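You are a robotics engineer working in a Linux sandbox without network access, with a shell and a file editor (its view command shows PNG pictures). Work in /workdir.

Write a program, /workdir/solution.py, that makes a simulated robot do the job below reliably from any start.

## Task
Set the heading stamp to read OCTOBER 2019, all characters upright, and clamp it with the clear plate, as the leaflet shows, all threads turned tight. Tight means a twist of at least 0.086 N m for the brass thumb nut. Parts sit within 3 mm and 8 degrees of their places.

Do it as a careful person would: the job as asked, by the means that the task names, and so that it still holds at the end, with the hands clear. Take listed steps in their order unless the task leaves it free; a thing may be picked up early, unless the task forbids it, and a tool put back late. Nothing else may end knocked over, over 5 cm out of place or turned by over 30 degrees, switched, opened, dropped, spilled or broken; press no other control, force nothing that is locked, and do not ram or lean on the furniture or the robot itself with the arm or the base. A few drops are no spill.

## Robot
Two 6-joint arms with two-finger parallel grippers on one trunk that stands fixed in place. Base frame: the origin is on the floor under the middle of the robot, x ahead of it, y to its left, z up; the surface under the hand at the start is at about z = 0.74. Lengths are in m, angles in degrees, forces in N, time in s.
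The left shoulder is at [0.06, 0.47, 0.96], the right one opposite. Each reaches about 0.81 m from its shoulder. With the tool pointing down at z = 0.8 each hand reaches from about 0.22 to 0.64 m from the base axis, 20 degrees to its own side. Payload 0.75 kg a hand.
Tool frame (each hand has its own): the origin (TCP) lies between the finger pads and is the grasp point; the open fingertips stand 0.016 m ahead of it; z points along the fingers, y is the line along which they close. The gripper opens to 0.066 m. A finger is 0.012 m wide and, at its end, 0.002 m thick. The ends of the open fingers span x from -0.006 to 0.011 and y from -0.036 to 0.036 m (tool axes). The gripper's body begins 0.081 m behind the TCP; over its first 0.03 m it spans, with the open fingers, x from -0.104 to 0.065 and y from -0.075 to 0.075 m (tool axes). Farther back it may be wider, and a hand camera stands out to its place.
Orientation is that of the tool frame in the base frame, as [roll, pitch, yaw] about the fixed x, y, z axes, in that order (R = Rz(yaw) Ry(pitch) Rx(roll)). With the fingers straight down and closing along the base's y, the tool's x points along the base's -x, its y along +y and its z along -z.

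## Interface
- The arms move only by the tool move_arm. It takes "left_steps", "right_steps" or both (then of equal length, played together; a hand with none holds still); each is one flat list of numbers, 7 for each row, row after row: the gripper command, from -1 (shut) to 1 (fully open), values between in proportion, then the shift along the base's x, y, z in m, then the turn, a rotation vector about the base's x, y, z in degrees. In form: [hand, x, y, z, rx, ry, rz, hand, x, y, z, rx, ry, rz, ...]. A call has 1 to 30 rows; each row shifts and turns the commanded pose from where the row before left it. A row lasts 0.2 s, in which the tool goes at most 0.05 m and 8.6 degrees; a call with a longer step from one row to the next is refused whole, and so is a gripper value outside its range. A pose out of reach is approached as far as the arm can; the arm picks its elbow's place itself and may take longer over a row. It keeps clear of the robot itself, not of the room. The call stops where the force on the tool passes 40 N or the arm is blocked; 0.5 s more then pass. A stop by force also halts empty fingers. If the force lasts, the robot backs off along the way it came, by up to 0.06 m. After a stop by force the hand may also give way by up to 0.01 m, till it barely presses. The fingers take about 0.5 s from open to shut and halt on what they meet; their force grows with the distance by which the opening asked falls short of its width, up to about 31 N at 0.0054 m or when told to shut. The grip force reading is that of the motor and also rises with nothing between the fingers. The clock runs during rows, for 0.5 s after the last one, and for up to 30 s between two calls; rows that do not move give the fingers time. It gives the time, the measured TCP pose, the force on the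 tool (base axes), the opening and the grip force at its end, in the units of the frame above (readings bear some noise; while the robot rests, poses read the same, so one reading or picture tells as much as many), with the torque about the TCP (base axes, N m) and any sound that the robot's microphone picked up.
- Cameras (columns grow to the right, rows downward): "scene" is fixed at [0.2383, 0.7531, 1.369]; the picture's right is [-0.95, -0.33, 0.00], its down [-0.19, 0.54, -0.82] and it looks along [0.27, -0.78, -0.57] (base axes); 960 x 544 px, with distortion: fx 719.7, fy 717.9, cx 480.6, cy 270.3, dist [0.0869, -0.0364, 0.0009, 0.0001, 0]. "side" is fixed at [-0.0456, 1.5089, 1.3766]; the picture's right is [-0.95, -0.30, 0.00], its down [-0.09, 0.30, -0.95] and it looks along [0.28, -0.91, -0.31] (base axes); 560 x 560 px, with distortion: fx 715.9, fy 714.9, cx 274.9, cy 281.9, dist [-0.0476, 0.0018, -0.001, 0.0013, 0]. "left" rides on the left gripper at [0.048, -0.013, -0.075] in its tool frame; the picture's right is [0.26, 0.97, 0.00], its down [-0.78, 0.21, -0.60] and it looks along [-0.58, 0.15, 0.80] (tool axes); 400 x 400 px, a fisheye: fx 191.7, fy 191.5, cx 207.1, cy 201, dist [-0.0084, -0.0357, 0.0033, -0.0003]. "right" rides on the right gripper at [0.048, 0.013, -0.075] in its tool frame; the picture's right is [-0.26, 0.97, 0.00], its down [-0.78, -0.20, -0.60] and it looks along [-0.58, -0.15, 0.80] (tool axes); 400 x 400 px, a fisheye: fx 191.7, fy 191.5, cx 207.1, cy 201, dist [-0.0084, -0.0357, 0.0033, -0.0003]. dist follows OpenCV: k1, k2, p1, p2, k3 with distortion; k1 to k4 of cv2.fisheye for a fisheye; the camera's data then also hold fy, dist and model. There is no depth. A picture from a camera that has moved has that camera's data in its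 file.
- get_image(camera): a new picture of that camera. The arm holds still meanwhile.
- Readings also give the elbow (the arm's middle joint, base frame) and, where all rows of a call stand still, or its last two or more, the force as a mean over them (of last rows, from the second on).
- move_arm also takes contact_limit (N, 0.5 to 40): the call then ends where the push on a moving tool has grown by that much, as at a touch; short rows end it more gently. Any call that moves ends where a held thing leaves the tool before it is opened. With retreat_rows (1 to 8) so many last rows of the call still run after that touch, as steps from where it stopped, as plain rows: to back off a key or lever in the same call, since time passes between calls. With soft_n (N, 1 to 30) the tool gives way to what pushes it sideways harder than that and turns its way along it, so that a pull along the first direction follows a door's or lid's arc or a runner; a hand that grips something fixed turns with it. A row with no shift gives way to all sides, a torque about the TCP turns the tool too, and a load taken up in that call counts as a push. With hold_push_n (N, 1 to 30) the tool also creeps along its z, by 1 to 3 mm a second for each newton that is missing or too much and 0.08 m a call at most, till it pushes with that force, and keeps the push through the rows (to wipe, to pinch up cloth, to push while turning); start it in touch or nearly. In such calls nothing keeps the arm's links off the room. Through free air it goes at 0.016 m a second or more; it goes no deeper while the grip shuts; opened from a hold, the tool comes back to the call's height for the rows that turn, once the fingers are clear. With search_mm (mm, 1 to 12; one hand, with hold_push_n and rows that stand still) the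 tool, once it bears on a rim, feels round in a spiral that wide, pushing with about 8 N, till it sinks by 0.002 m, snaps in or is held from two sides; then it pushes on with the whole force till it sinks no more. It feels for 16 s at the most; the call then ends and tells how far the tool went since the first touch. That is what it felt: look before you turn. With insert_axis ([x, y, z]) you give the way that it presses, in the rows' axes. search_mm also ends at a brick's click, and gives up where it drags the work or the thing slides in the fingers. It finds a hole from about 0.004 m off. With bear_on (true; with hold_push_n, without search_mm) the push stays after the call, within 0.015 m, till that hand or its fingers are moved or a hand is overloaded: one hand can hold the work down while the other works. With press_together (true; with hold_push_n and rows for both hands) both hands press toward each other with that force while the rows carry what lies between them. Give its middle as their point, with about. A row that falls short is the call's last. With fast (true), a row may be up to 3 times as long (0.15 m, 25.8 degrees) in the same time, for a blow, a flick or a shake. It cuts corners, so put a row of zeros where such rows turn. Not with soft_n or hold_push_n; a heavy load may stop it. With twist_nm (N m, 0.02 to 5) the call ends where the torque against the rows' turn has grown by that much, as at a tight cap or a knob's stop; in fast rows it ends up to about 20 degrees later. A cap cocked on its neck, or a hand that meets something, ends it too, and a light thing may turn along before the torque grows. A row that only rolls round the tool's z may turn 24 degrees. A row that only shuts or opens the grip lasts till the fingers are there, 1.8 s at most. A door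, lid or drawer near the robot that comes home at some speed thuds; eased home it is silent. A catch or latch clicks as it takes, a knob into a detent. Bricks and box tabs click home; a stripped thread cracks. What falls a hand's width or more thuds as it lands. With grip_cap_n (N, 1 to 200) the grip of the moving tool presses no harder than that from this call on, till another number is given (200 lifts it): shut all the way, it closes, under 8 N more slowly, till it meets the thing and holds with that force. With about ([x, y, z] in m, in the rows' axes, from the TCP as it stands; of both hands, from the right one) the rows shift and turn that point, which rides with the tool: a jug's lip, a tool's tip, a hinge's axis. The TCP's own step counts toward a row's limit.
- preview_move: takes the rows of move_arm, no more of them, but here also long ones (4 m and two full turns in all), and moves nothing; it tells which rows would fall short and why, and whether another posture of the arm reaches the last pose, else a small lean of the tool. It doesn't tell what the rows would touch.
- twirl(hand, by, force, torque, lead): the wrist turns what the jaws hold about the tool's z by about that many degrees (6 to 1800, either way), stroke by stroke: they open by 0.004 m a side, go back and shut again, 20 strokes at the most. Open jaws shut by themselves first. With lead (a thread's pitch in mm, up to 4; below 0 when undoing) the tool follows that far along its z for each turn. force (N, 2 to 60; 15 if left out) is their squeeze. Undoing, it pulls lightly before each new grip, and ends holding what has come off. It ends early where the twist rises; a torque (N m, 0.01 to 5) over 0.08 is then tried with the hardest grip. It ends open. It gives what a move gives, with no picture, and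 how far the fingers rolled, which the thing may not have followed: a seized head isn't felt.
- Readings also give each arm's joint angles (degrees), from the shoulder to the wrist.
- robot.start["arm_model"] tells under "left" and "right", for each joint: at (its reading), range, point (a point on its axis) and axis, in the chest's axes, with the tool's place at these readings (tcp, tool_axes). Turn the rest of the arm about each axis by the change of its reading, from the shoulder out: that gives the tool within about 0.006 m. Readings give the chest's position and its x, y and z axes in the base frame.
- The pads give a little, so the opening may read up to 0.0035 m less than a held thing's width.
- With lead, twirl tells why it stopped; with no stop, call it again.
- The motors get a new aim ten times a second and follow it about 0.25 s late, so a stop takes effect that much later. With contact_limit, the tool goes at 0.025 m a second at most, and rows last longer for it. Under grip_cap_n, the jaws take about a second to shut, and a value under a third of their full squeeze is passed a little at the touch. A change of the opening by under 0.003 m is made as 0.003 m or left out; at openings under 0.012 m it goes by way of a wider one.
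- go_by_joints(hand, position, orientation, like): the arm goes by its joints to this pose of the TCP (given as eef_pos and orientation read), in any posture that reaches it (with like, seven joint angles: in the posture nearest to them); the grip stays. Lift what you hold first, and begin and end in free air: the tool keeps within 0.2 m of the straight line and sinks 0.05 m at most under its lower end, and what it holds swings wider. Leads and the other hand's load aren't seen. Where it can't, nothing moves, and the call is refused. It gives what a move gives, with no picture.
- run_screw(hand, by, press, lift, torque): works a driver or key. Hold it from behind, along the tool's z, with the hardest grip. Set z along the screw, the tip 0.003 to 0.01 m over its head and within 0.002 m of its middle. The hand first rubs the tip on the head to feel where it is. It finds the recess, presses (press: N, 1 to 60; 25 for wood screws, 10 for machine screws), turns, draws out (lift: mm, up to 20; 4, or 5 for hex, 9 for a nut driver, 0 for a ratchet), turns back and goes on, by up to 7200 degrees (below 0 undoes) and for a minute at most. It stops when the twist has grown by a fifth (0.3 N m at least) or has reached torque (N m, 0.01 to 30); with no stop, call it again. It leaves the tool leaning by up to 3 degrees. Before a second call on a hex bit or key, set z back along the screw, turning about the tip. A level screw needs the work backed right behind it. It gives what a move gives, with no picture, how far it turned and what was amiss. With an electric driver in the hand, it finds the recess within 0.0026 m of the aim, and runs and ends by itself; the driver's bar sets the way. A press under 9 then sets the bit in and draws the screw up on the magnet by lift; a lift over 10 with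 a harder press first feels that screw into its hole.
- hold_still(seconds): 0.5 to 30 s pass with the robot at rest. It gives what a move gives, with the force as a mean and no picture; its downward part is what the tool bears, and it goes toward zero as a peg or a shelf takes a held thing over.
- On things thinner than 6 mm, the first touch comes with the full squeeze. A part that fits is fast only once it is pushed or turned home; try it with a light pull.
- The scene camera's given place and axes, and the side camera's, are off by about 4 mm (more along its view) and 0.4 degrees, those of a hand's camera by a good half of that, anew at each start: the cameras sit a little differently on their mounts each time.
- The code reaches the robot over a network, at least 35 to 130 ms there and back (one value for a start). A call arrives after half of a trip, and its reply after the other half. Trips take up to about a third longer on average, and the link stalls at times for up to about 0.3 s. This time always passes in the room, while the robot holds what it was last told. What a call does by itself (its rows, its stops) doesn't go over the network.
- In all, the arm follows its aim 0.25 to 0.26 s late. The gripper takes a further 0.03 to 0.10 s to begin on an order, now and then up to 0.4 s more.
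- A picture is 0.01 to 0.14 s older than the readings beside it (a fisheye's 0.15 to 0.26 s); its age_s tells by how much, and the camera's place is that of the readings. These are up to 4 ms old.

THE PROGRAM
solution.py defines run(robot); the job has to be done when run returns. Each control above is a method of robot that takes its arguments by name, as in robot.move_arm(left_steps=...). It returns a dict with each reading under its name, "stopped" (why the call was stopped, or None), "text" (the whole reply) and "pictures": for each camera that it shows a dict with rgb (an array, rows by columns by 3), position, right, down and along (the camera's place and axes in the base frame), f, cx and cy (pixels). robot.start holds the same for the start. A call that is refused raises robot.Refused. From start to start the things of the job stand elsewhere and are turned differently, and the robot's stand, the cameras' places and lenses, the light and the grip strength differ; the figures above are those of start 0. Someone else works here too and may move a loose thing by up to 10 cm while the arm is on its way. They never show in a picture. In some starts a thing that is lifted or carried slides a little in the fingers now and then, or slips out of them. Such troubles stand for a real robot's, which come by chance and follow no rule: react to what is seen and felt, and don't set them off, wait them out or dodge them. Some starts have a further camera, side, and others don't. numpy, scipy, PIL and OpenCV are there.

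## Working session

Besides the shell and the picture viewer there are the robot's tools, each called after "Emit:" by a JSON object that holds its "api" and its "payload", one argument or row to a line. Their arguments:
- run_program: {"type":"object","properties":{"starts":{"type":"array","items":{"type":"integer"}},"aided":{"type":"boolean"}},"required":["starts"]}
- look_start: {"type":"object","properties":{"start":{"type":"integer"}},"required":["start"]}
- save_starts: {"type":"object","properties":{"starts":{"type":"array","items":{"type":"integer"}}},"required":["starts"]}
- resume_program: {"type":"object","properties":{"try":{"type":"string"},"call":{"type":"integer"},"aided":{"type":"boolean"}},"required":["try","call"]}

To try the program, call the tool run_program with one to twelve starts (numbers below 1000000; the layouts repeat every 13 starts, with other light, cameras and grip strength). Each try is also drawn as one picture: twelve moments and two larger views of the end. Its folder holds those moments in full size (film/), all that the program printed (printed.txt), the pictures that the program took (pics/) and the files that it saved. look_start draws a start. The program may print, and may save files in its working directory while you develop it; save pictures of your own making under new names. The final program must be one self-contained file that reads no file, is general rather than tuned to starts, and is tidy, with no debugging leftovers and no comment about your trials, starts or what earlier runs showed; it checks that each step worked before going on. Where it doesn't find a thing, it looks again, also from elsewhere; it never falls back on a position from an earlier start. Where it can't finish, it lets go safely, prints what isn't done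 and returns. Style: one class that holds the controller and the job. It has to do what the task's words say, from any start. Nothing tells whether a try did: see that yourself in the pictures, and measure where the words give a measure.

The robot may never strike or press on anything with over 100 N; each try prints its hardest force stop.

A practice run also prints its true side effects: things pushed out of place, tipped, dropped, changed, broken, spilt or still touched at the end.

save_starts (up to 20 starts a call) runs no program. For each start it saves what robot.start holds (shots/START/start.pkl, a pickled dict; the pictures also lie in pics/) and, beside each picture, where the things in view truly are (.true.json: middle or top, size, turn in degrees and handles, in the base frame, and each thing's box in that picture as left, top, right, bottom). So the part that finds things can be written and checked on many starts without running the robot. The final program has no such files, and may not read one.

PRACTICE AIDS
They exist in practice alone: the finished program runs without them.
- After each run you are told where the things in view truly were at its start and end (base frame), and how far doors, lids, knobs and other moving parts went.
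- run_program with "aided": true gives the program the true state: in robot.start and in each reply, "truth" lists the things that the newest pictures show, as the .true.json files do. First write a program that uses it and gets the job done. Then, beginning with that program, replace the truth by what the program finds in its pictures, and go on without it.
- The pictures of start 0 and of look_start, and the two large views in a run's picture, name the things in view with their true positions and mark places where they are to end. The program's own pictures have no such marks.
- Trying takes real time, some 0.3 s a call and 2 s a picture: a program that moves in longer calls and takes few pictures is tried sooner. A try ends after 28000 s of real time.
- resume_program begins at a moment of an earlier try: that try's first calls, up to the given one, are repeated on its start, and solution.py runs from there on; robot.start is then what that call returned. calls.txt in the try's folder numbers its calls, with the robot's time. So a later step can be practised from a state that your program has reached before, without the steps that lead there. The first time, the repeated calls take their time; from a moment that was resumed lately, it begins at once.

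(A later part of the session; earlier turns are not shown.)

```bash
cd /workdir && cat src/a_base.py src/b_sight.py
```

```text
"""Sets the heading stamp to OCTOBER 2019 and clamps it with the clear plate."""
import collections
import contextlib
import functools
import itertools
from types import SimpleNamespace

import cv2
import numpy as np
from scipy import ndimage
from scipy.spatial.transform import Rotation

deg = np.radians
UP = np.array([0.0, 0.0, 1.0])
HANDS = ("left", "right")

# The arms (m, rad).
UPPER_ARM = np.array([0.05955, 0.0, 0.3])
FOREARM, WRIST_TO_TCP = 0.3, 0.1997
FLANGE = np.array([[0.0, 0, 1], [0, 1, 0], [-1, 0, 0]])
JOINT_LOW = deg([-100, -100, -85, -100, 12, -170])
JOINT_HIGH = deg([100, 69.3, 85, 100, 120, 170])
WRIST_REACH = 0.592  # farther out, the elbow's friction reads as a large force
SLIDING_LEAD = deg([0.03, 0.68, 0.42, 0.12, 0.15, 0.10])  # how far a joint trails its aim
STICKING_LEAD = deg([0.45, 1.25, 0.95, 0.60, 0.70, 0.55])
USUAL_SAG, MOST_SAG = deg([0, -1.1, -0.5, 0, 0.1, 0]), deg([3, 4, 7, 3, 5, 3])  # aim less reading, at rest
FULL_OPENING = 0.066
TIP_X, TIP_Z = 0.0037, 0.016  # the middle of a finger's end in the tool's axes
TABLE = 0.74
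NEAR_EDGE = 0.195  # nothing is set down nearer to the robot


# ---------------------------------------------------------------- geometry

def spin(vector):
    return Rotation.from_rotvec(vector).as_matrix()


def spin_of(matrix):
    return Rotation.from_matrix(matrix).as_rotvec()


def about(axis, angle):
    """Rotation about the x (0), y (1) or z (2) axis."""
    i, j = (axis + 1) % 3, (axis + 2) % 3
    matrix = np.eye(3)
    matrix[i, i] = matrix[j, j] = np.cos(angle)
    matrix[j, i] = np.sin(angle)
    matrix[i, j] = -matrix[j, i]
    return matrix


def pose(position, rotation=None):
    matrix = np.eye(4)
    matrix[:3, 3] = position
    if rotation is not None:
        matrix[:3, :3] = rotation
    return matrix


def nudge(six):
    """The pose of a shift and a rotation vector."""
    return pose(six[:3], spin(six[3:]))


def standing(xy, yaw=0.0, z=TABLE):
    return pose([xy[0], xy[1], z], about(2, yaw))


def inverse(matrix):
    return pose(-matrix[:3, :3].T @ matrix[:3, 3], matrix[:3, :3].T)


def apply(matrix, points):
    return np.asarray(points, float) @ matrix[:3, :3].T + matrix[:3, 3]


def shifted(matrix, shift):
    return pose(matrix[:3, 3] + shift, matrix[:3, :3])


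def yaw_of(matrix):
    return np.arctan2(matrix[1, 0] - matrix[0, 1], matrix[0, 0] + matrix[1, 1])


def wrap(angle, period=2 * np.pi):
    return (angle + period / 2) % period - period / 2


def bearing(vector):
    return np.arctan2(vector[1], vector[0])


def norm(vector):
    return np.linalg.norm(vector, axis=-1)


def unit(vector):
    return vector / (norm(vector)[..., None] + 1e-12)


def pointing(heading, lean=0.0):
    """Fingers down, leaning toward the heading; the hand camera is on the side away from it."""
    return about(2, heading) @ about(1, -lean) @ np.diag([-1.0, 1, -1])


def forward(shoulder, q):
    """The tool's pose at these joint angles."""
    upper = about(2, q[0]) @ about(1, q[1])
    fore = upper @ about(1, q[2])
    hand = fore @ about(0, q[3]) @ about(1, q[4]) @ about(0, q[5])
    tcp = shoulder + upper @ UPPER_ARM + fore[:, 0] * FOREARM + hand[:, 0] * WRIST_TO_TCP
    return pose(tcp, hand @ FLANGE)


def backward(shoulder, tool):
    """The joint angles for a tool pose (elbow up), and the wrist's distance from the shoulder."""
    wrist = tool[:3, 3] - tool[:3, 2] * WRIST_TO_TCP - shoulder
    out, distance, upper = np.hypot(*wrist[:2]), norm(wrist), norm(UPPER_ARM)
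    cosine = (upper ** 2 + distance ** 2 - FOREARM ** 2) / (2 * upper * distance)
    rise = np.arctan2(wrist[2], out) + np.arccos(np.clip(cosine, -1, 1))
    fall = np.arctan2(upper * np.sin(rise) - wrist[2], out - upper * np.cos(rise))
    q0, q1 = bearing(wrist), np.arctan2(UPPER_ARM[2], UPPER_ARM[0]) - rise
    m = (about(2, q0) @ about(1, fall)).T @ tool[:3, :3] @ FLANGE.T
    q = [q0, q1, fall - q1, np.arctan2(m[1, 0], -m[2, 0]), np.arccos(np.clip(m[0, 0], -1, 1)),
         np.arctan2(m[0, 1], m[0, 2])]
    return np.array(q), distance


# ---------------------------------------------------------------- cameras

def make_view(picture):
    axes = np.array([picture["right"], picture["down"], picture["along"]], float).T
    return SimpleNamespace(
        rgb=np.asarray(picture["rgb"], np.float32)[..., :3],
        pose=pose(picture["position"], Rotation.from_matrix(axes).as_matrix()),
        focal=np.array([picture["f"], picture.get("fy", picture["f"])]),
        centre=np.array([picture["cx"], picture["cy"]]),
        dist=np.r_[picture.get("dist", []), np.zeros(5)][:5],
        fisheye=picture.get("model") == "fisheye",
        clear=np.ones(np.shape(picture["rgb"])[:2], np.uint8))


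def project(view, points):
    """The pixels at which points, given in the camera's axes, show."""
    x, y, z = np.moveaxis(np.asarray(points), -1, 0)
    k = view.dist
    if view.fisheye:
        radius = np.hypot(x, y) + 1e-12
        angle = np.minimum(np.arctan2(radius, z), 1.5)
        a2 = angle * angle
        scale = angle * (1 + a2 * (k[0] + a2 * (k[1] + a2 * (k[2] + a2 * k[3])))) / radius
        x, y = x * scale, y * scale
    else:
        x, y = x / np.maximum(z, 1e-3), y / np.maximum(z, 1e-3)
        r2 = np.minimum(x * x + y * y, 1.6)
        scale = 1 + r2 * (k[0] + r2 * (k[1] + r2 * k[4]))
        x, y = (x * scale + 2 * k[2] * x * y + k[3] * (r2 + 2 * x * x),
                y * scale + 2 * k[3] * x * y + k[2] * (r2 + 2 * y * y))
    return np.stack([x, y], -1) * view.focal + view.centre


def on_level(camera, directions, z):
    """Where rays from a camera meet the level z."""
    directions = directions @ camera[:3, :3].T
    return camera[:3, 3] + directions * ((z - camera[2, 3]) / np.minimum(directions[..., 2], -1e-3))[..., None]


def sample(image, pixels, mode=cv2.INTER_LINEAR):
    """Image values at a list or a grid of pixels."""
    grid = np.asarray(pixels, np.float32)
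    if grid.ndim == 2:
        return cv2.remap(image, grid[None], None, mode)[0]
    return cv2.remap(image, grid, None, mode)



# ---------------------------------------------------------------- colours

TELLING = np.array([1.5, 1, 0.6])  # how much redness, blueness and light say about an outline


def flat_grid(half_x, half_y, step):
    """Points of a plane, laid out as a picture with x to the right and y up."""
    xs, ys = (np.arange(-round(half / step), round(half / step) + 1) * step for half in (half_x, half_y))
    x, y = np.meshgrid(xs, -ys)
    return np.stack([x, y, 0 * x], -1)


def tints(rgb):
    """Redness and blueness against green, which light and shade leave much alone."""
    logs = np.log(np.maximum(rgb, 0) + 6)
    return np.stack([logs[..., 0] - logs[..., 1], logs[..., 2] - logs[..., 1]], -1)


def looks_of(rgb):
    """The tints and, on the same scale, the light."""
    return np.dstack([tints(rgb), np.log(np.maximum(rgb[..., 1], 0) + 6)])


def against_table(rgb, points, shown):
    """How much redder, bluer and lighter than the table each point of a level shows."""
    looks = looks_of(rgb)
    return np.moveaxis(looks - np.median(looks[shown & (points[..., 0] < 0.66)], 0), -1, 0)


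def walnut(red, blue, light):
    """Grows from the table's colour by way of the pegs' to that of the racks."""
    return red + 0.9 * blue - 0.07 * light


def is_teal(rgb):
    return (rgb[..., 1] - rgb[..., 0]) / (rgb[..., 1] + rgb[..., 0] + 12) > 0.08


def blur(image, sigma):
    return cv2.GaussianBlur(np.asarray(image, np.float32), (0, 0), sigma)


def peaks(score, least, apart):
    """Rows and columns of local maxima, the best first."""
    top = (score == ndimage.maximum_filter(score, apart)) & (score > least)
    return sorted(zip(*np.nonzero(top)), key=lambda cell: -score[cell])


# ---------------------------------------------------------------- labels

def oval(x, y, wide, high, start=0, end=360):
    return [(x + wide * np.cos(a), y + high * np.sin(a)) for a in deg(np.linspace(start, end, 17))]


GLYPHS = {  # middle lines of the strokes, in mm
    "O": [oval(0, 0.3, 3.4, 4.1)],
    "C": [oval(0.2, 0.3, 3.2, 4.1, 35, 325)],
    "T": [[(-3.2, 4.3), (3.2, 4.3)], [(0, 4.2), (0, -3.8)]],
    "B": [oval(0.4, 2.4, 2, 1.9, 90, -90) + [(-2.4, 0.5)],
          oval(0.9, -1.7, 1.9, 2, 90, -90) + [(-2.5, -3.7), (-2.5, 4.3), (0.5, 4.3)]],
    "E": [[(2.8, 4.3), (-2.3, 4.3), (-2.3, -3.6), (3, -3.6)], [(-2.2, 0.4), (2.4, 0.4)]],
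    "R": [[(-2.4, -3.8), (-2.4, 4.3)] + oval(0.7, 2.1, 2.1, 2.2, 90, -90) + [(-2.4, 0)], [(0.7, 0), (2.7, -3.9)]],
    "N": [[(-2.6, -3.8), (-2.3, 4.6), (2.5, -4), (2.7, 4.5)]],
    "V": [[(-3, 4.4), (0, -4.1), (3, 4.4)]],
    "M": [[(-3, -3.8), (-2.5, 4.8), (0, -3.5), (2.5, 4.8), (3, -3.8)]],
    "2": [oval(0, 2.3, 2.2, 2, 170, -45) + [(-1.7, -2.3), (-2.4, -3.7), (2.4, -3.7)]],
    "0": [oval(0, 0.4, 2, 4.2)],
    "1": [[(-1.3, 3.2), (0.3, 4.5), (0.2, -3.7)], [(-1.5, -3.7), (1.9, -3.7)]],
    "9": [oval(0, 2, 2.2, 2.4), oval(-0.2, 0.1, 2.5, 3.8, 30, -135), [(-3.5, -6.2), (3.5, -6.2)]],
    "8": [oval(0, 2.5, 2.1, 2), oval(0, -1.6, 2.3, 2.2)],
    "3": [oval(-0.2, 2.5, 2.1, 1.9, 165, -95), oval(-0.1, -1.6, 2.3, 2.1, 90, -165)],
}
LABEL_GRID = flat_grid(0.009, 0.009, 0.0005)
LABEL_RIM = np.abs(LABEL_GRID).max(-1)


@functools.lru_cache(None)
def label_picture(glyph, softness):
    """Paper and ink of a label on LABEL_GRID, blurred by so many tenths of a mm."""
    fine = flat_grid(0.012, 0.012, 0.0001)
    ink = np.zeros(fine.shape[:2], np.uint8)
    for stroke in GLYPHS[glyph]:
        underline = stroke[0][1] < -5
        cv2.polylines(ink, [np.int32(np.array(stroke) * [80, -80] + 960)], False, 1, 6 if underline else 12, shift=3)
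    paper = np.abs(fine).max(-1) < 0.00745
    return tuple(blur(layer, softness)[30:211:5, 30:211:5] for layer in (paper, ink))


def likeness(a, b):
    return float(unit(a - a.mean()) @ unit(b - b.mean()))


def softness_at(view, point):
    return int(np.clip(0.9e4 * norm(point) / view.focal[0], 4, 16))


def fit_label(view, glyph, label):
    """Refines a label's pose in the camera's axes; a change of size counts as one of distance."""
    paper, ink = label_picture(glyph, softness_at(view, label[:3, 3]))
    basis = np.stack([np.ones(paper.size), paper.ravel(), ink.ravel()], 1)
    inner, label = LABEL_RIM.ravel() < 0.0066, label.copy()
    x, y = LABEL_GRID[..., 0].ravel(), LABEL_GRID[..., 1].ravel()
    for _ in range(8):
        rgb = sample(view.rgb, project(view, apply(label, LABEL_GRID)), cv2.INTER_CUBIC).reshape(-1, 3)
        seen = np.where(inner, 1.0, 0.6)
        gains = np.linalg.lstsq(basis * seen[:, None], rgb[:, 2] * seen, rcond=None)[0]
        model = basis @ gains
        down, right = (slope.ravel() / 0.0005 for slope in np.gradient(model.reshape(paper.shape)))
        slopes = np.stack([right, -down, -down * x - right * y, right * x - down * y], 1)
        step = np.linalg.lstsq(np.c_[slopes, basis] * seen[:, None], (model - rgb[:, 2]) * seen, rcond=None)[0]
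        step = np.clip(step[:4], -np.array([0.001, 0.001, 0.1, 0.05]), [0.001, 0.001, 0.1, 0.05])
        label = label @ pose([step[0], step[1], 0], about(2, step[2]))
        label[:3, 3] /= 1 + step[3]
        if norm(step[:2]) < 2e-5 and norm(step[2:]) < 0.003:
            break
    return SimpleNamespace(glyph=glyph, pose=label, whole=likeness(rgb[:, 2], model),
                           score=likeness(rgb[inner].sum(1), -ink.ravel()[inner]))


def read_label(view, guess, glyphs=tuple(GLYPHS)):
    """Readings of the label near a pose in the camera's axes, the likeliest first."""
    softness = softness_at(view, guess[:3, 3])
    paper, ink = label_picture("O", softness)
    plain = paper - blur(ink, 5)
    grid, found = flat_grid(0.014, 0.014, 0.0005), []
    for angle in deg(np.arange(0, 90, 7.5)):
        turned = guess @ pose([0, 0, 0], about(2, angle))
        blue = sample(view.rgb, project(view, apply(turned, grid)))[..., 2]
        _, best, _, (column, row) = cv2.minMaxLoc(cv2.matchTemplate(blue, plain, cv2.TM_CCOEFF_NORMED))
        found.append((best, turned @ pose(grid[row + 18, column + 18])))
    square = max(found, key=lambda item: item[0])[1]
    grid, found = flat_grid(0.008, 0.008, 0.0005), []
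    for quarter in range(4):
        turned = square @ pose([0, 0, 0], about(2, quarter * np.pi / 2))
        grey = -sample(view.rgb, project(view, apply(turned, grid))).sum(-1)
        for glyph in glyphs:
            match = cv2.matchTemplate(grey, label_picture(glyph, softness)[1][6:-6, 6:-6], cv2.TM_CCOEFF_NORMED)
            _, best, _, (column, row) = cv2.minMaxLoc(match)
            found.append((best, glyph, turned @ pose(grid[row + 12, column + 12])))
    found.sort(key=lambda item: -item[0])
    readings = [fit_label(view, glyph, start) for best, glyph, start in found[:7] if best > max(0.5, found[0][0] - 0.2)]
    return sorted(readings, key=lambda reading: -reading.score)


# ---------------------------------------------------------------- outlines

def rectangle(x, y, half_x, half_y, z, margin, step=0.003):
    """Points along the sides of a rectangle, each with its outward direction."""
    marks = []
    for axis, (along, across) in enumerate(((half_x, half_y), (half_y, half_x))):
        for t, side in itertools.product(np.linspace(margin - along, along - margin, int(2 * along / step)), (-1, 1)):
            point, out = np.roll([t, side * across], axis), np.roll([0, side], axis)
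            marks.append([x + point[0], y + point[1], z, *out, 0, -out[1], out[0], 0])
    return np.array(marks, float)


def find_edges(view, place, marks, reach, strength):
    """Looks across each mark (point, outward, along) for the edge that strength(inside, outside) rates best."""
    points = apply(place, marks[:, :3])
    at = project(view, points)
    out, along = (project(view, points + 1e-4 * marks[:, k:k + 3] @ place[:3, :3].T) - at for k in (3, 6))
    along = unit(along)
    across = along[:, ::-1] * [1, -1]
    across *= np.where((across * out).sum(1) < 0, -1, 1)[:, None]
    offsets = np.arange(-reach - 2, reach + 2.01, 0.25)
    line = at[:, None] + across[:, None] * offsets[:, None]
    profile = sum(sample(view.rgb, line + k * along[:, None], cv2.INTER_CUBIC) for k in (-1, 0, 1)) / 3
    rating = strength(profile[:, 2:-14], profile[:, 14:-2], profile[:, 10:-6] - profile[:, 6:-10])
    rows, best = np.arange(len(at)), np.clip(rating.argmax(1), 1, rating.shape[1] - 2)
    before, top, after = (rating[rows, best + k] for k in (-1, 0, 1))
    good = (top >= np.maximum(before, after)) & (np.minimum(before, after) > 0) & (top > 1)
    good &= sample(view.clear, line[:, ::8], cv2.INTER_NEAREST).all(1)
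    offset = offsets[best + 8] + np.clip(0.125 * (before - after) / (before - 2 * top + after - 1e-6), -0.2, 0.2)
    return at + across * offset[:, None], across, good


def fit_outline(view, place, marks, strength, spread, reaches=(4, 2.5, 1.5)):
    """Refines a thing's pose in the camera's axes on its edges.

    spread tells how far each of its three shifts and three turns may be off at first.
    """
    six, spread = np.zeros(6), np.asarray(spread, float)
    for reach in reaches:
        edges, across, good = find_edges(view, place @ nudge(six), marks, reach, strength)

        def misses(change):
            return ((project(view, apply(place @ nudge(change), marks[:, :3])) - edges) * across).sum(1)

        for scale in (reach / 2, reach / 4, reach / 5, reach / 5):
            miss = misses(six)
            slopes = np.stack([(misses(six + 1e-5 * axis) - miss) / 1e-5 for axis in np.eye(6)], 1)
            weights = good / (1 + (miss / scale) ** 2)
            firmness = slopes.T @ (slopes * weights[:, None]) + np.diag(spread ** -2)
            six = six - np.linalg.solve(firmness, slopes.T @ (weights * miss) + six / spread ** 2)
    hits = good & (np.abs(misses(six)) < np.maximum(0.7, 0.0005 * view.focal[0] / norm(apply(place, marks[:, :3]))))
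    shown = sample(view.clear, edges, cv2.INTER_NEAREST) > 0
    return SimpleNamespace(pose=place @ nudge(six), hits=int(hits.sum()), score=hits.sum() / (shown.sum() + 3),
                           firmness=firmness)


FRAME_HEIGHT, PITCH, ROW = 0.018, 0.02044, 0.0179
POCKETS = np.array([((k - 3) * PITCH, ROW, 0) for k in range(7)] + [((k - 1.5) * PITCH, -ROW, 0) for k in range(4)])
FRAME_RIM = rectangle(0, 0, 0.098, 0.0329, FRAME_HEIGHT, 0.009, 0.004)
MOUTHS = [rectangle(x, y, 0.0088, 0.0088, FRAME_HEIGHT, 0.003, 0.004) * [1, 1, 1, -1, -1, 1, 1, 1, 1] for x, y, _ in POCKETS]
FRAME_MARKS = np.vstack([FRAME_RIM] + MOUTHS + [FRAME_RIM[FRAME_RIM[:, 3] != 0]] * 2)  # the ends count threefold
LOOK_ALIKES = ([pose([k * PITCH, 0, 0]) for k in (-2, -1, 1, 2)]
               + [pose([k * PITCH, 0, 0], about(2, np.pi)) for k in (-1.5, -0.5, 0, 0.5, 1.5)])


def teal_edge(inside, outside, change):
    return norm(change) / 8 * is_teal(inside) * ((change[..., 1] < 0) | (change[..., 0] > change[..., 1] + 5))


def finger_marks():
    """The outlines of the open fingers' ends as the hand camera sees them, in the tool's axes."""
    marks = []
    for side in (-1, 1):
        front, back = (np.array([TIP_X + x, side * FULL_OPENING / 2, TIP_Z]) for x in (0.0051, -0.0051))
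        for start, along, out, steps in (
                (front, (0.21, 0.41 * side, -1), (1, side / 2, 0), np.arange(3, 35, 2)),
                (back, (-0.33, 0.08 * side, -1), (0, -side, 0), np.arange(4, 45, 3)),
                (front, (-1, 0, 0), (0, -side, 1), np.arange(2, 9))):
            marks += [np.r_[start + np.array(along) * step / 1000, out, along] for step in steps]
    return np.array(marks)


def dark_edge(inside, outside, change):
    return change.sum(-1) / 30 * (inside.max(-1) < 0.7 * outside.max(-1))


def hide(view, corners, margin=2):
    """Marks what a convex body, given by corners in the camera's axes, covers of the view."""
    shares = np.linspace(0, 1, 7)[:, None, None, None]
    points = corners[:, None] * shares + corners[None] * (1 - shares)
    hull = np.int32(np.round(cv2.convexHull(np.float32(project(view, points.reshape(-1, 3))))))
    cv2.fillConvexPoly(view.clear, hull, 0)
    cv2.polylines(view.clear, [hull], True, 0, 2 * margin - 1)


def hide_hand(view, mount, width):
    """Marks the fingers, the gripper's body and the fisheye's dark corners."""
    rows, columns = np.indices(view.clear.shape)
    view.clear &= np.hypot(columns - view.centre[0], rows - view.centre[1]) < 1.0 * view.focal[0] + 5
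    view.clear &= rows < view.centre[1] + 0.7 * view.focal[1]
    for side in (-1, 1):
        corners = np.array([[0.0094, 0, 0.016], [-0.001, 0, 0.016], [0.019, 0.018, -0.028], [-0.025, 0.004, -0.055],
                            [0.02, 0.04, -0.05], [-0.03, 0.04, -0.06]]) * [1, side, 1] + [0, side * width / 2, 0]
        hide(view, apply(inverse(mount), corners))
```

```bash
cd /workdir && cat src/c_find.py src/d_calibrate.py
```

```text
# ---------------------------------------------------------------- finding things

PEG_HALF, PEG_HEIGHT, RUBBER = 0.008, 0.033, 0.003
NUT_RADIUS, NUT_HEIGHT = 0.009, 0.014
KNOB_RADIUS, KNOB_HEIGHT, SHEET = 0.008, 0.026, 0.006
STUD_X, STUD_HEIGHT, LEDGE, RACK_HEIGHT, RACK_FLOOR = 0.085, 0.05, 0.002, 0.018, 0.008
ON_TOP = TABLE + RACK_HEIGHT + PEG_HEIGHT  # the label of a peg that stands on a rack or the frame, not in a pocket
RACK_SIZES = np.array([(0.088, 0.063), (0.064, 0.043)])  # half their lengths and widths
BODIES = {  # boxes in each thing's own axes: at the middle of its top, for the frame of its foot
    "peg": [((-PEG_HALF, -PEG_HALF, -PEG_HEIGHT), (PEG_HALF, PEG_HALF, 0))],
    "nut": [((-NUT_RADIUS, -NUT_RADIUS, -NUT_HEIGHT), (NUT_RADIUS, NUT_RADIUS, 0))],
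    "plate": [((-KNOB_RADIUS, -KNOB_RADIUS, -KNOB_HEIGHT), (KNOB_RADIUS, KNOB_RADIUS, 0)),
              ((-0.095, -0.028, -KNOB_HEIGHT), (0.095, 0.028, SHEET - KNOB_HEIGHT))],
    "frame": [((-0.098, -0.033, 0), (0.098, 0.033, FRAME_HEIGHT))]
    + [((x - 0.003, -0.003, 0), (x + 0.003, 0.003, STUD_HEIGHT)) for x in (-STUD_X, STUD_X)],
}


class Thing(SimpleNamespace):
    __eq__, __hash__ = object.__eq__, object.__hash__


def make_thing(kind, place, boxes=None, **more):
    return Thing(kind=kind, pose=place, boxes=np.array(boxes or BODIES[kind], float),
                 **{"glyph": None, "sure": True, "astray": False, "sightings": [], "distance": 1.0, "shot": None, **more})


def corners_of(box):
    return np.array(list(itertools.product(*np.transpose(box))))


def distance_to(thing, points):
    """How far points are from a thing; below zero inside it."""
    local = apply(inverse(thing.pose), points)[..., None, :]
    gaps = np.maximum(thing.boxes[:, 0] - local, local - thing.boxes[:, 1])
    return (norm(np.maximum(gaps, 0)) + np.minimum(gaps.max(-1), 0)).min(-1)


def middle_of(thing):
    return apply(thing.pose, thing.boxes[0].mean(0))


def tilt_of(place):
    """By how many quarter turns a pose is off upright."""
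    return round(1 - place[2, 2])


def resting(kind, xy, heading=0.0, tilt=0, floor=0.0):
    """The pose of a part with its middle over xy, tipped toward the heading by so many quarter turns."""
    box, turn = np.array(BODIES[kind][0]), about(2, heading) @ about(1, tilt * np.pi / 2)
    return pose([*xy[:2], TABLE + floor + np.abs(turn[2]) @ np.ptp(box, axis=0) / 2], turn) @ pose(-box.mean(0))


def from_above(view, camera, z, step=0.001, distance=0.27):
    """The picture laid onto the level z: its points, colours, and where it shows them well."""
    points = flat_grid(0.22, 0.22, step) + [camera[0, 3], camera[1, 3], z]
    local = apply(inverse(camera), points)
    pixels = project(view, local)
    shown = (sample(view.clear, pixels, cv2.INTER_NEAREST) > 0) & (local[..., 2] > 0)
    shown &= norm(local) < min(distance, (camera[2, 3] - z) / 0.6)
    return points, sample(view.rgb, pixels), shown


def stands_out(values, shown, inner, outer):
    """By how much a spot of the inner size exceeds its surround, sizes in cells."""
    weights = shown.astype(np.float32)
    sums = [[cv2.boxFilter(np.float32(layer), -1, (size, size), normalize=False) for size in (inner, inner + 4, outer)]
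            for layer in (values * weights, weights)]
    (spot, near, far), (spot_area, near_area, far_area) = sums
    return (spot / inner ** 2 - (far - near) / (far_area - near_area + 1)) * (spot_area > 0.95 * inner ** 2)


def find_labels(view, camera):
    """Readings of all labels on standing pegs, with poses in the camera's axes."""
    points, rgb, shown = from_above(view, camera, TABLE + PEG_HEIGHT + 0.003)
    paper = cv2.morphologyEx(np.log(rgb[..., 2] + 6), cv2.MORPH_CLOSE, np.ones((5, 5)))
    found = []
    for cell in peaks(stands_out(paper, shown, 11, 27), 0.15, 15)[:30]:
        readings = read_label(view, inverse(camera) @ pose(points[cell]))
        if readings and readings[0].score > 0.75 and readings[0].whole > 0.75:
            place = readings[0].pose[:3, 3]
            if abs(apply(camera, place)[2] - points[cell][2]) < 0.02 and all(
                    norm(other[0].pose[:3, 3] - place) > 0.01 for other in found):
                found.append(readings)
    return found


def blob_rectangles(mask, points, least_area):
    """The pose and half sizes of the smallest rectangle round each large patch, its long side along x."""
    patches, count = ndimage.label(mask)
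    cell, found = abs(points[0, 1, 0] - points[0, 0, 0]), []
    for patch in range(1, count + 1):
        inside = points[patches == patch]
        if len(inside) * cell ** 2 > least_area:
            middle, sizes, angle = cv2.minAreaRect(np.float32(inside[:, :2]))
            found.append((standing(middle, deg(angle + 90 * (sizes[0] < sizes[1]))), np.sort(sizes)[::-1] / 2))
    return found


def tidied(mask, fill, trim):
    mask = cv2.morphologyEx(np.uint8(mask), cv2.MORPH_CLOSE, np.ones((fill, fill)))
    return cv2.morphologyEx(mask, cv2.MORPH_OPEN, cv2.getStructuringElement(cv2.MORPH_ELLIPSE, (trim, trim))) > 0


def best_rectangle(shares, points, half):
    """The mean and the pose of the rectangle of this half size that covers most of a map."""
    grid, found = flat_grid(0.12, 0.12, abs(points[0, 1, 0] - points[0, 0, 0])), []
    for yaw in deg(np.arange(0, 180, 2)):
        inside = np.float32(np.all(np.abs(grid @ about(2, yaw))[..., :2] < half, -1))
        means = cv2.filter2D(np.float32(shares), -1, inside / inside.sum(), borderType=cv2.BORDER_CONSTANT)
        _, best, _, (column, row) = cv2.minMaxLoc(means)
        found.append((best, standing(points[row, column], yaw)))
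    return max(found, key=lambda item: item[0])


def find_furniture(sights):
    """The racks (dark wood) and the leaflet (paler than the table), from many views and their cameras."""
    points = flat_grid(0.35, 0.6, 0.003) + [0.55, -0.05, TABLE]
    votes = np.zeros((2, 2) + points.shape[:2])
    for (view, camera), (k, height) in itertools.product(sights, enumerate((RACK_HEIGHT, 0))):
        local = apply(inverse(camera), points + UP * height)
        pixels = project(view, local)
        rgb, shown = sample(view.rgb, pixels), sample(view.clear, pixels, cv2.INTER_NEAREST) * (norm(local) < 0.4)
        red, blue, light = against_table(rgb, points, shown > 0)
        weight = shown * ((camera[2, 3] - TABLE) / norm(local)) ** 4 * (1 if height else rgb[..., 1] < 250)
        like = (red > 0) & (walnut(red, blue, light) > 0.145) if height else (blue > 0.2) & ~is_teal(rgb)
        votes[k] += [weight * like, weight]
    dark, pale = votes[:, 0] / (votes[:, 1] + 0.01)
    things = []
    for half in RACK_SIZES:
        share, place = best_rectangle(dark, points, half)
        if share > 0.5:
            things.append(make_thing("rack", place, [((*(-half - 0.002), 0), (*(half + 0.002), RACK_HEIGHT))]))
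            dark[distance_to(things[-1], points) < 0.005] = 0
    patches, count = ndimage.label(tidied(pale > 0.5, 3, 13))
    sheet = patches == 1 + np.argmax([np.sum(patches == patch + 1) for patch in range(count)] or [0])
    rows = np.nonzero(sheet.any(1))[0]
    if len(rows) > 40:
        x, y = points[rows, sheet[rows].argmax(1), :2].T
        slope = np.median((x[20:] - x[:-20]) / (y[20:] - y[:-20]))
        edge = standing([np.percentile(x - slope * (y - y.mean()), 25), y.mean()], -np.arctan(slope))
        half = max(0.24, 0.45 - np.ptp(y) / 2)
        things.append(make_thing("leaflet", edge @ pose([0, 0, 0], about(1, deg(25))), [((0, -half, 0), (0.2, half, 0.31))]))
    return things


def fit_on_table(view, camera, place, marks, strength, spread, reaches):
    """Fits a thing that rests as place says but for a shift and a turn along the table; poses in the base frame."""
    along = np.abs(place[2, :3]) < 0.5
    spreads = np.r_[np.where(along, spread[0], 0.0003), np.where(along, 0.002, spread[1])]
    fit = fit_outline(view, inverse(camera) @ place, marks, strength, spreads, reaches)
    found = camera @ fit.pose
    fit.pose = pose([*found[:2, 3], place[2, 3]], about(2, yaw_of(found @ inverse(place))) @ place[:3, :3])
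    return fit


def fit_frame(view, camera, place):
    return fit_on_table(view, camera, place, FRAME_MARKS, teal_edge, (0.01, 0.1), (5, 3, 2, 1.5))


def merit(fit):
    return fit.hits * fit.score


def best_frame_fit(view, camera, guesses):
    """The frame's best fit near the guesses or, since its pockets repeat, near a pose that looks alike."""
    best = max((fit_frame(view, camera, guess) for guess in guesses), key=merit)
    for _ in range(2):
        rival = max((fit_frame(view, camera, best.pose @ other) for other in LOOK_ALIKES), key=merit)
        if merit(rival) < 1.25 * merit(best):
            break
        best = rival
    return best


def frame_guesses(view, camera):
    """Poses of the frame that suit the teal patches, which may show only a part of it."""
    points, rgb, shown = from_above(view, camera, TABLE + FRAME_HEIGHT, 0.002, 0.33)
    return [place @ pose([end * (half[0] - 0.099), 0, 0], about(2, turn))
            for place, half in blob_rectangles(tidied(is_teal(rgb) & shown, 5, 1), points, 0.004)
            if 0.06 < half[0] < 0.112 and 0.027 < half[1] < 0.045 for turn in (0, np.pi) for end in (-1, 0, 1)]


def cylinder(radius, height):
    ring = np.array([radius * about(2, angle)[:, 0] for angle in deg(np.arange(0, 360, 15))])
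    return [np.vstack([ring, ring - UP * height]), ring]


SHAPES = {  # convex parts of even colour
    "nut": cylinder(0.0088, 0.0133),
    "plate": cylinder(0.0078, 0.0183),
    "peg": [corners_of(box) for box in (
        ((-PEG_HALF, -PEG_HALF, RUBBER - PEG_HEIGHT), (PEG_HALF, PEG_HALF, 0)),
        ((-PEG_HALF, -PEG_HALF, RUBBER - PEG_HEIGHT), (-PEG_HALF, PEG_HALF, 0)),
        ((-0.007, -0.007, -PEG_HEIGHT), (0.007, 0.007, RUBBER - PEG_HEIGHT)),
        ((-0.0075, -0.0075, 0), (0.0075, 0.0075, 0)))],
}
PLATE_RIM = rectangle(0, 0, 0.095, 0.028, SHEET - KNOB_HEIGHT, 0.008)


def paint_shape(kind, place, eye, middle, half, step):
    """One layer for each part of a thing, as the eye sees it on a level grid round a middle."""
    parts = SHAPES[kind]
    canvas = np.zeros((4 * round(half / step) + 1,) * 2, np.uint8)
    for k in sorted(range(len(parts)), key=lambda k: -norm(apply(place, parts[k].mean(0)) - eye) * (k != 1)):
        flat = on_level(pose(eye), apply(place, parts[k]) - eye, middle[2]) - middle
        cells = np.round((flat[:, :2] * [1, -1] + half) / step * 32)
        cv2.fillConvexPoly(canvas, cv2.convexHull(np.int32(cells)), k + 1, shift=4)
    return [blur(canvas == k + 1, 0.007 * norm(middle - eye) / step)[::2, ::2] for k in range(len(parts))]


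def match_shape(view, camera, kind, places, reach, step):
    """Shifts a thing along the table till its parts explain most of the picture's fine detail."""
    middle, eye = apply(places[0], SHAPES[kind][0].mean(0)), camera[:3, 3]
    half, coarse = 0.028 if kind == "peg" else 0.02, 0.004 / step
    pixels = project(view, apply(inverse(camera), flat_grid(half + reach, half + reach, step) + middle))
    shown = np.float32(sample(view.clear, pixels, cv2.INTER_NEAREST))[..., None]
    looks = looks_of(sample(view.rgb, pixels)) * TELLING * shown
    detail = np.float32((looks - blur(looks, coarse) / (blur(shown, coarse)[..., None] + 1e-6)) * shown)
    best = SimpleNamespace(gain=-1.0)
    for place in places:
        layers = np.array([layer - blur(layer, coarse) for layer in paint_shape(kind, place, eye, middle, half, step)])
        sums = np.array([[cv2.matchTemplate(channel, layer, cv2.TM_CCORR) for channel in cv2.split(detail)]
                         for layer in layers])
        overlap = np.einsum("ixy,jxy->ij", layers, layers) + 1e-6 / step ** 2 * np.eye(len(layers))
        colours = np.einsum("ij,jcxy->icxy", np.linalg.inv(overlap), sums)
        gains = (colours * sums).sum((0, 1))
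        fine = cv2.resize(gains, None, fx=3, fy=3, interpolation=cv2.INTER_CUBIC)
        _, gain, _, cell = cv2.minMaxLoc(fine)
        if gain > best.gain:
            column, row = np.array(cell) // 3
            near = blur(np.abs(layers).sum(0) > 0.1, 1) > 0.1
            window = detail[row:row + len(near), column:column + len(near)]
            best = SimpleNamespace(
                gain=gain, score=gain / (np.sum(window[near] ** 2) + 1e-6),
                colours=colours[:, :, row, column] / TELLING,
                pose=shifted(place, [*((np.array(cell) - (len(fine) - 1) / 2) * step / 3 * [1, -1]), 0]),
                shown=shown[row:row + len(near), column:column + len(near)][near].mean())
    return best


def fit_lying(view, camera, xy):
    """Fits a peg on its side: roughly, then all round its rubber, since its shadow can pass for it, then finely."""
    def fit_near(middle, headings, reach, step):
        return match_shape(view, camera, "peg", [resting("peg", middle, heading, 1) for heading in headings], reach, step)

    around = deg(np.arange(0, 360, 10))
    rough = fit_near(xy, around, 0.018, 0.001)
    if rough.score > 0.35:
        rough = max(rough, fit_near(apply(rough.pose, -PEG_HEIGHT * UP), around, 0.02, 0.001), key=lambda fit: fit.gain)
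    headings = bearing(rough.pose[:3, 2]) + deg(np.arange(-8, 9, 2))
    return fit_near(apply(rough.pose, -PEG_HEIGHT / 2 * UP), headings, 0.002, 0.0005)


def fit_round(view, camera, kind, place):
    return match_shape(view, camera, kind, [match_shape(view, camera, kind, [place], 0.008, 0.001).pose], 0.002, 0.0005)


def fit_plate(view, camera, knob):
    """Turns the plate about its knob till its bluish sheet fits; gives the step of tint at its rim and the pose."""
    def step_at(yaw, gap):
        place = inverse(camera) @ knob @ pose([0, 0, 0], about(2, yaw))
        pixels = [project(view, apply(place, PLATE_RIM[:, :3] + side * gap * PLATE_RIM[:, 3:6])) for side in (-1, 1)]
        inside, outside = (tints(sample(view.rgb, at)) for at in pixels)
        shown = np.all([sample(view.clear, at, cv2.INTER_NEAREST) for at in pixels], 0)
        return np.clip((inside - outside) @ [-0.7, 1], -0.15, 0.15)[shown].sum() / (shown.sum() + 20)

    yaw = max(deg(np.arange(0, 180, 2)), key=lambda yaw: step_at(yaw, 0.003))
    near = yaw + deg(np.arange(-3, 3.1, 0.25))
    steps = np.array([step_at(yaw, 0.0015) + step_at(yaw, 0.0025) for yaw in near]) / 2
    return steps.max(), knob @ pose([0, 0, 0], about(2, np.average(near, weights=np.exp((steps - steps.max()) / 0.004))))


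def without(view, camera, things):
    """The view with these things marked as not clear."""
    view = SimpleNamespace(**{**vars(view), "clear": view.clear.copy()})
    for thing in things:
        for box in thing.boxes:
            corners = apply(inverse(camera) @ thing.pose, corners_of(box + [[-0.0025], [0.0025]]))
            if thing.kind != "leaflet" and norm(corners).min() < 0.35:
                hide(view, corners, 1)
    return view


def find_loose(view, camera, known):
    """Nuts, the plate and pegs on their sides, away from the known things."""
    view = without(view, camera, known)
    points, rgb, shown = from_above(view, camera, TABLE + 0.012)
    shown &= points[..., 0] > NEAR_EDGE - 0.02
    for thing in known:
        if thing.kind == "leaflet":
            shown &= apply(inverse(thing.pose), points)[..., 0] < -0.004
    brass, wood = stands_out(tints(rgb) @ [-0.5, -1], shown, 13, 35), stands_out(tints(rgb) @ [1, 0.15], shown, 13, 41)
    found = []
    for cell in peaks(brass, 0.22, 21)[:3]:
        fit = fit_round(view, camera, "nut", resting("nut", points[cell]))
        if fit.score > 0.55 and fit.shown > 0.8:
            found.append(make_thing("nut", fit.pose))
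    for cell in peaks(wood, 0.045, 31)[:5]:
        if brass[cell] > 0.3 or any(distance_to(thing, points[cell]) < 0.01 for thing in found if thing.kind != "plate"):
            continue
        knob = fit_round(view, camera, "plate", resting("plate", points[cell]))
        peg = fit_lying(view, camera, points[cell])
        if knob.gain > 0.55 * peg.gain:
            step, place = fit_plate(view, camera, knob.pose)
            if knob.score > 0.35 and knob.shown > 0.8 and step > 0.025:
                found.append(make_thing("plate", place))
        elif peg.score > 0.48 and peg.shown > 0.8:
            found.append(make_thing("peg", peg.pose, sure=peg.colours[2, 0] > 0.24))
    return found


def oblong(half_x, half_y):
    return lambda x, y: np.minimum(half_x - np.abs(x), half_y - np.abs(y))


def disc(radius, hole=-1.0):
    return lambda x, y: np.minimum(radius - np.hypot(x, y), np.hypot(x, y) - hole)


FACES = {  # for each way to rest: the tilt, the height of the face that is on top, and how deep a point lies within it
    "peg": [(1, 0.016, oblong(0.015, 0.008)), (1, 0.02, oblong(0.0125, 0.008))],  # flat, or sloping into a pocket
    "nut": [(0, 0.0133, disc(0.0088)), (1, 0.011, oblong(0.0067, 0.0088)), (2, 0.0133, disc(0.0088, 0.0028))],
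    "plate": [(0, KNOB_HEIGHT, disc(0.0078))],
}
FLOORS = (0.0, RACK_HEIGHT, PEG_HEIGHT + 0.005)  # the table, a rack or the frame, the tops of pegs


def edge_field(layers):
    """Edges as complex numbers of twice their direction, so that it is all one which side is the lighter."""
    down, right = np.gradient(np.atleast_3d(blur(layers, 0.7)), axis=(0, 1))
    return np.complex64(((right + 1j * down) ** 2).sum(-1))


def match_face(field, like, depth, heading):
    """(score, cell) where a face has the right colour and shows an edge on all four sides."""
    x, y, _ = np.moveaxis(flat_grid(0.018, 0.018, 0.001) @ about(2, heading), -1, 0)
    rim = edge_field(np.clip(depth(x, y) / 0.001 + 0.5, 0, 1))
    side = np.argmin([depth(x + dx, y + dy) for dx, dy in ((1e-4, 0), (-1e-4, 0), (0, 1e-4), (0, -1e-4))], 0).ravel()
    whole = sum(cv2.filter2D(part(field), -1, part(rim)) for part in (np.real, np.imag)) / np.abs(rim).sum()
    for row, column in peaks(whole * (blur(like, 3) > 0.5), 0.5, 15)[:6]:
        window = np.s_[row - 18:row + 19, column - 18:column + 19]
        sides = np.bincount(side, (field[window] * rim.conj()).real.ravel()) / np.bincount(side, np.abs(rim).ravel())
        if like[window][depth(x, y) > 0.002].mean() > 0.7:
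            yield (sides.mean() + sides.min()) / 2, (row, column)


def find_astray(view, camera, known, kind):
    """Parts of a kind that lie on or against other things or the wrong way up, the clearest first."""
    found = []
    for (tilt, height, depth), floor in itertools.product(FACES[kind], FLOORS):
        points, rgb, shown = from_above(view, camera, TABLE + floor + height, distance=0.25)
        red, blue, light = against_table(rgb, points, shown)
        field = edge_field(np.dstack([red, blue, light]) * TELLING)
        field *= shown / (np.abs(field) + 3 * np.median(np.abs(field[shown])) + 1e-9)
        like = shown & (blue < -0.25)
        if kind != "nut":
            higher = [thing for thing in known if thing.kind in FACES and thing.pose[2, 3] > TABLE + floor + 0.005]
            like = from_above(without(view, camera, higher), camera, TABLE + floor + height, distance=0.25)[2]
            like &= (blue > -0.25) & (red > -0.08) & (walnut(red, blue, light) < 0.185)
        for heading in deg(np.arange(0, 180, 7.5)) if tilt == 1 else [0]:
            for score, cell in match_face(field, like, depth, heading):
                foot = np.r_[points[cell][:2], TABLE + floor]
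                under, within = (min(distance_to(thing, foot + z * UP) for thing in known) for z in (-0.006, 0.008))
                if within > 0 and (under < (0.02 if kind == "plate" else 0.006) or not floor):
                    found.append((score * (1 if tilt else 0.87), unit(points[cell] - camera[:3, 3]),
                                  resting(kind, foot, heading, tilt, floor)))
    rays, things = [], []
    for score, ray, place in sorted(found, key=lambda item: -item[0]):
        if score > 0.5 and all(norm(ray - other) > 0.1 for other in rays):
            rays.append(ray)
            things.append(make_thing(kind, fit_plate(view, camera, place)[1] if kind == "plate" else place, astray=True))
    return things


def lined_up(found, before):
    """A stray's pose, turned about its middle as near to an earlier one as its looks allow."""
    turn, middle = yaw_of(before @ inverse(found.pose)), middle_of(found)
    if found.kind != "nut" or tilt_of(found.pose) == 1:
        turn -= wrap(turn, np.pi)
    return pose(middle, about(2, turn)) @ pose(-middle) @ found.pose


# ---------------------------------------------------------------- calibration

MODEL_SPREAD = np.r_[deg([0.8, 0.5, 0.5, 2.5, 2, 3]), 0.004, 0.0015, 0.0012, [0.0007] * 3, [deg(0.4)] * 3]


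def tool_at(arm, q, model=None):
    """Where the tool truly is. An arm's model holds joint offsets, a shift of its base and one of its camera."""
    model = arm.model if model is None else model
    return forward(arm.shoulder + model[6:9], q + model[:6])


def mount_of(arm, model=None):
    return inverse(arm.fingers.pose @ nudge((arm.model if model is None else model)[9:]))


def calibrate(arms, tracks, levels, level_spread):
    """Fits the arms' models so that all sightings of each label agree; gives the labels' poses.

    A track lists (arm, joints, pose in the camera's axes) for a label that has not moved; levels are their heights.
    """
    stances = {id(q): (arm, q) for track in tracks for arm, q, _ in track}
    number = {key: k for k, key in enumerate(stances)}
    label_of, stance_of = np.array([(k, number[id(q)]) for k, track in enumerate(tracks) for _, q, _ in track]).T
    seen = np.array([label for track in tracks for *_, label in track])
    distance, size = norm(seen[:, :3, 3]), len(MODEL_SPREAD)
    stiffness = [np.linalg.cholesky(arm.fingers.firmness).T for arm in arms]

    def cameras(arm, model):
        mount = mount_of(arm, model)
        return np.array([tool_at(arm, q, model) @ mount if its is arm else 0 * mount for its, q in stances.values()])

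    def misses(camera, labels):
        camera, labels = camera[stance_of], labels[label_of]
        local = np.einsum("nji,nj->ni", camera[:, :3, :3], labels[:, :3] - camera[:, :3, 3])
        turned = camera[:, :3, :3] @ seen[:, :3, :3]
        yaw = np.arctan2(turned[:, 1, 0] - turned[:, 0, 1], turned[:, 0, 0] + turned[:, 1, 1])
        return np.c_[(unit(local) - unit(seen[:, :3, 3])) / 0.0015, np.log(norm(local) / distance) / 0.04,
                     wrap(yaw - labels[:, 3], np.pi / 2) / (0.2 * distance)].ravel()

    def priors(models, labels):
        return np.r_[(models / MODEL_SPREAD).ravel(), (labels[:, 2] - levels) / level_spread,
                     np.ravel([rigid @ model[9:] for rigid, model in zip(stiffness, models)])]

    def split(x):
        return x[:size * len(arms)].reshape(-1, size), x[size * len(arms):].reshape(-1, 4)

    firsts = [tool_at(arm, q) @ mount_of(arm) @ label for (arm, q, label), *_ in tracks]
    x = np.r_[np.ravel([arm.model for arm in arms]),
              np.ravel([[*first[:2, 3], level, yaw_of(first)] for first, level in zip(firsts, levels)])]
    for tolerance in (20, 5, 2, 2):
        known = [cameras(arm, model) for arm, model in zip(arms, split(x)[0])]

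        def errors(change):
            models, labels = split(x + change)
            camera = sum(cameras(arm, model) if moved.any() else same
                         for arm, model, moved, same in zip(arms, models, split(change)[0], known))
            return np.r_[misses(camera, labels), priors(models, labels)]

        error, step = errors(0 * x), 0 * x
        slopes = np.array([errors(1e-6 * axis) - error for axis in np.eye(len(x))]).T / 1e-6
        weights = np.ones(len(error))
        for _ in range(6):
            left = norm((error + slopes @ step)[:5 * len(seen)].reshape(-1, 5))
            weights[:5 * len(seen)] = np.repeat(1 / (1 + (left / tolerance) ** 2), 5)
            step = -np.linalg.solve(slopes.T @ (slopes * weights[:, None]) + np.eye(len(x)), slopes.T @ (weights * error))
        x = x + step
    models, labels = split(x)
    for arm, model in zip(arms, models):
        arm.model = model
    return [standing(label, label[3], label[2]) for label in labels]
```

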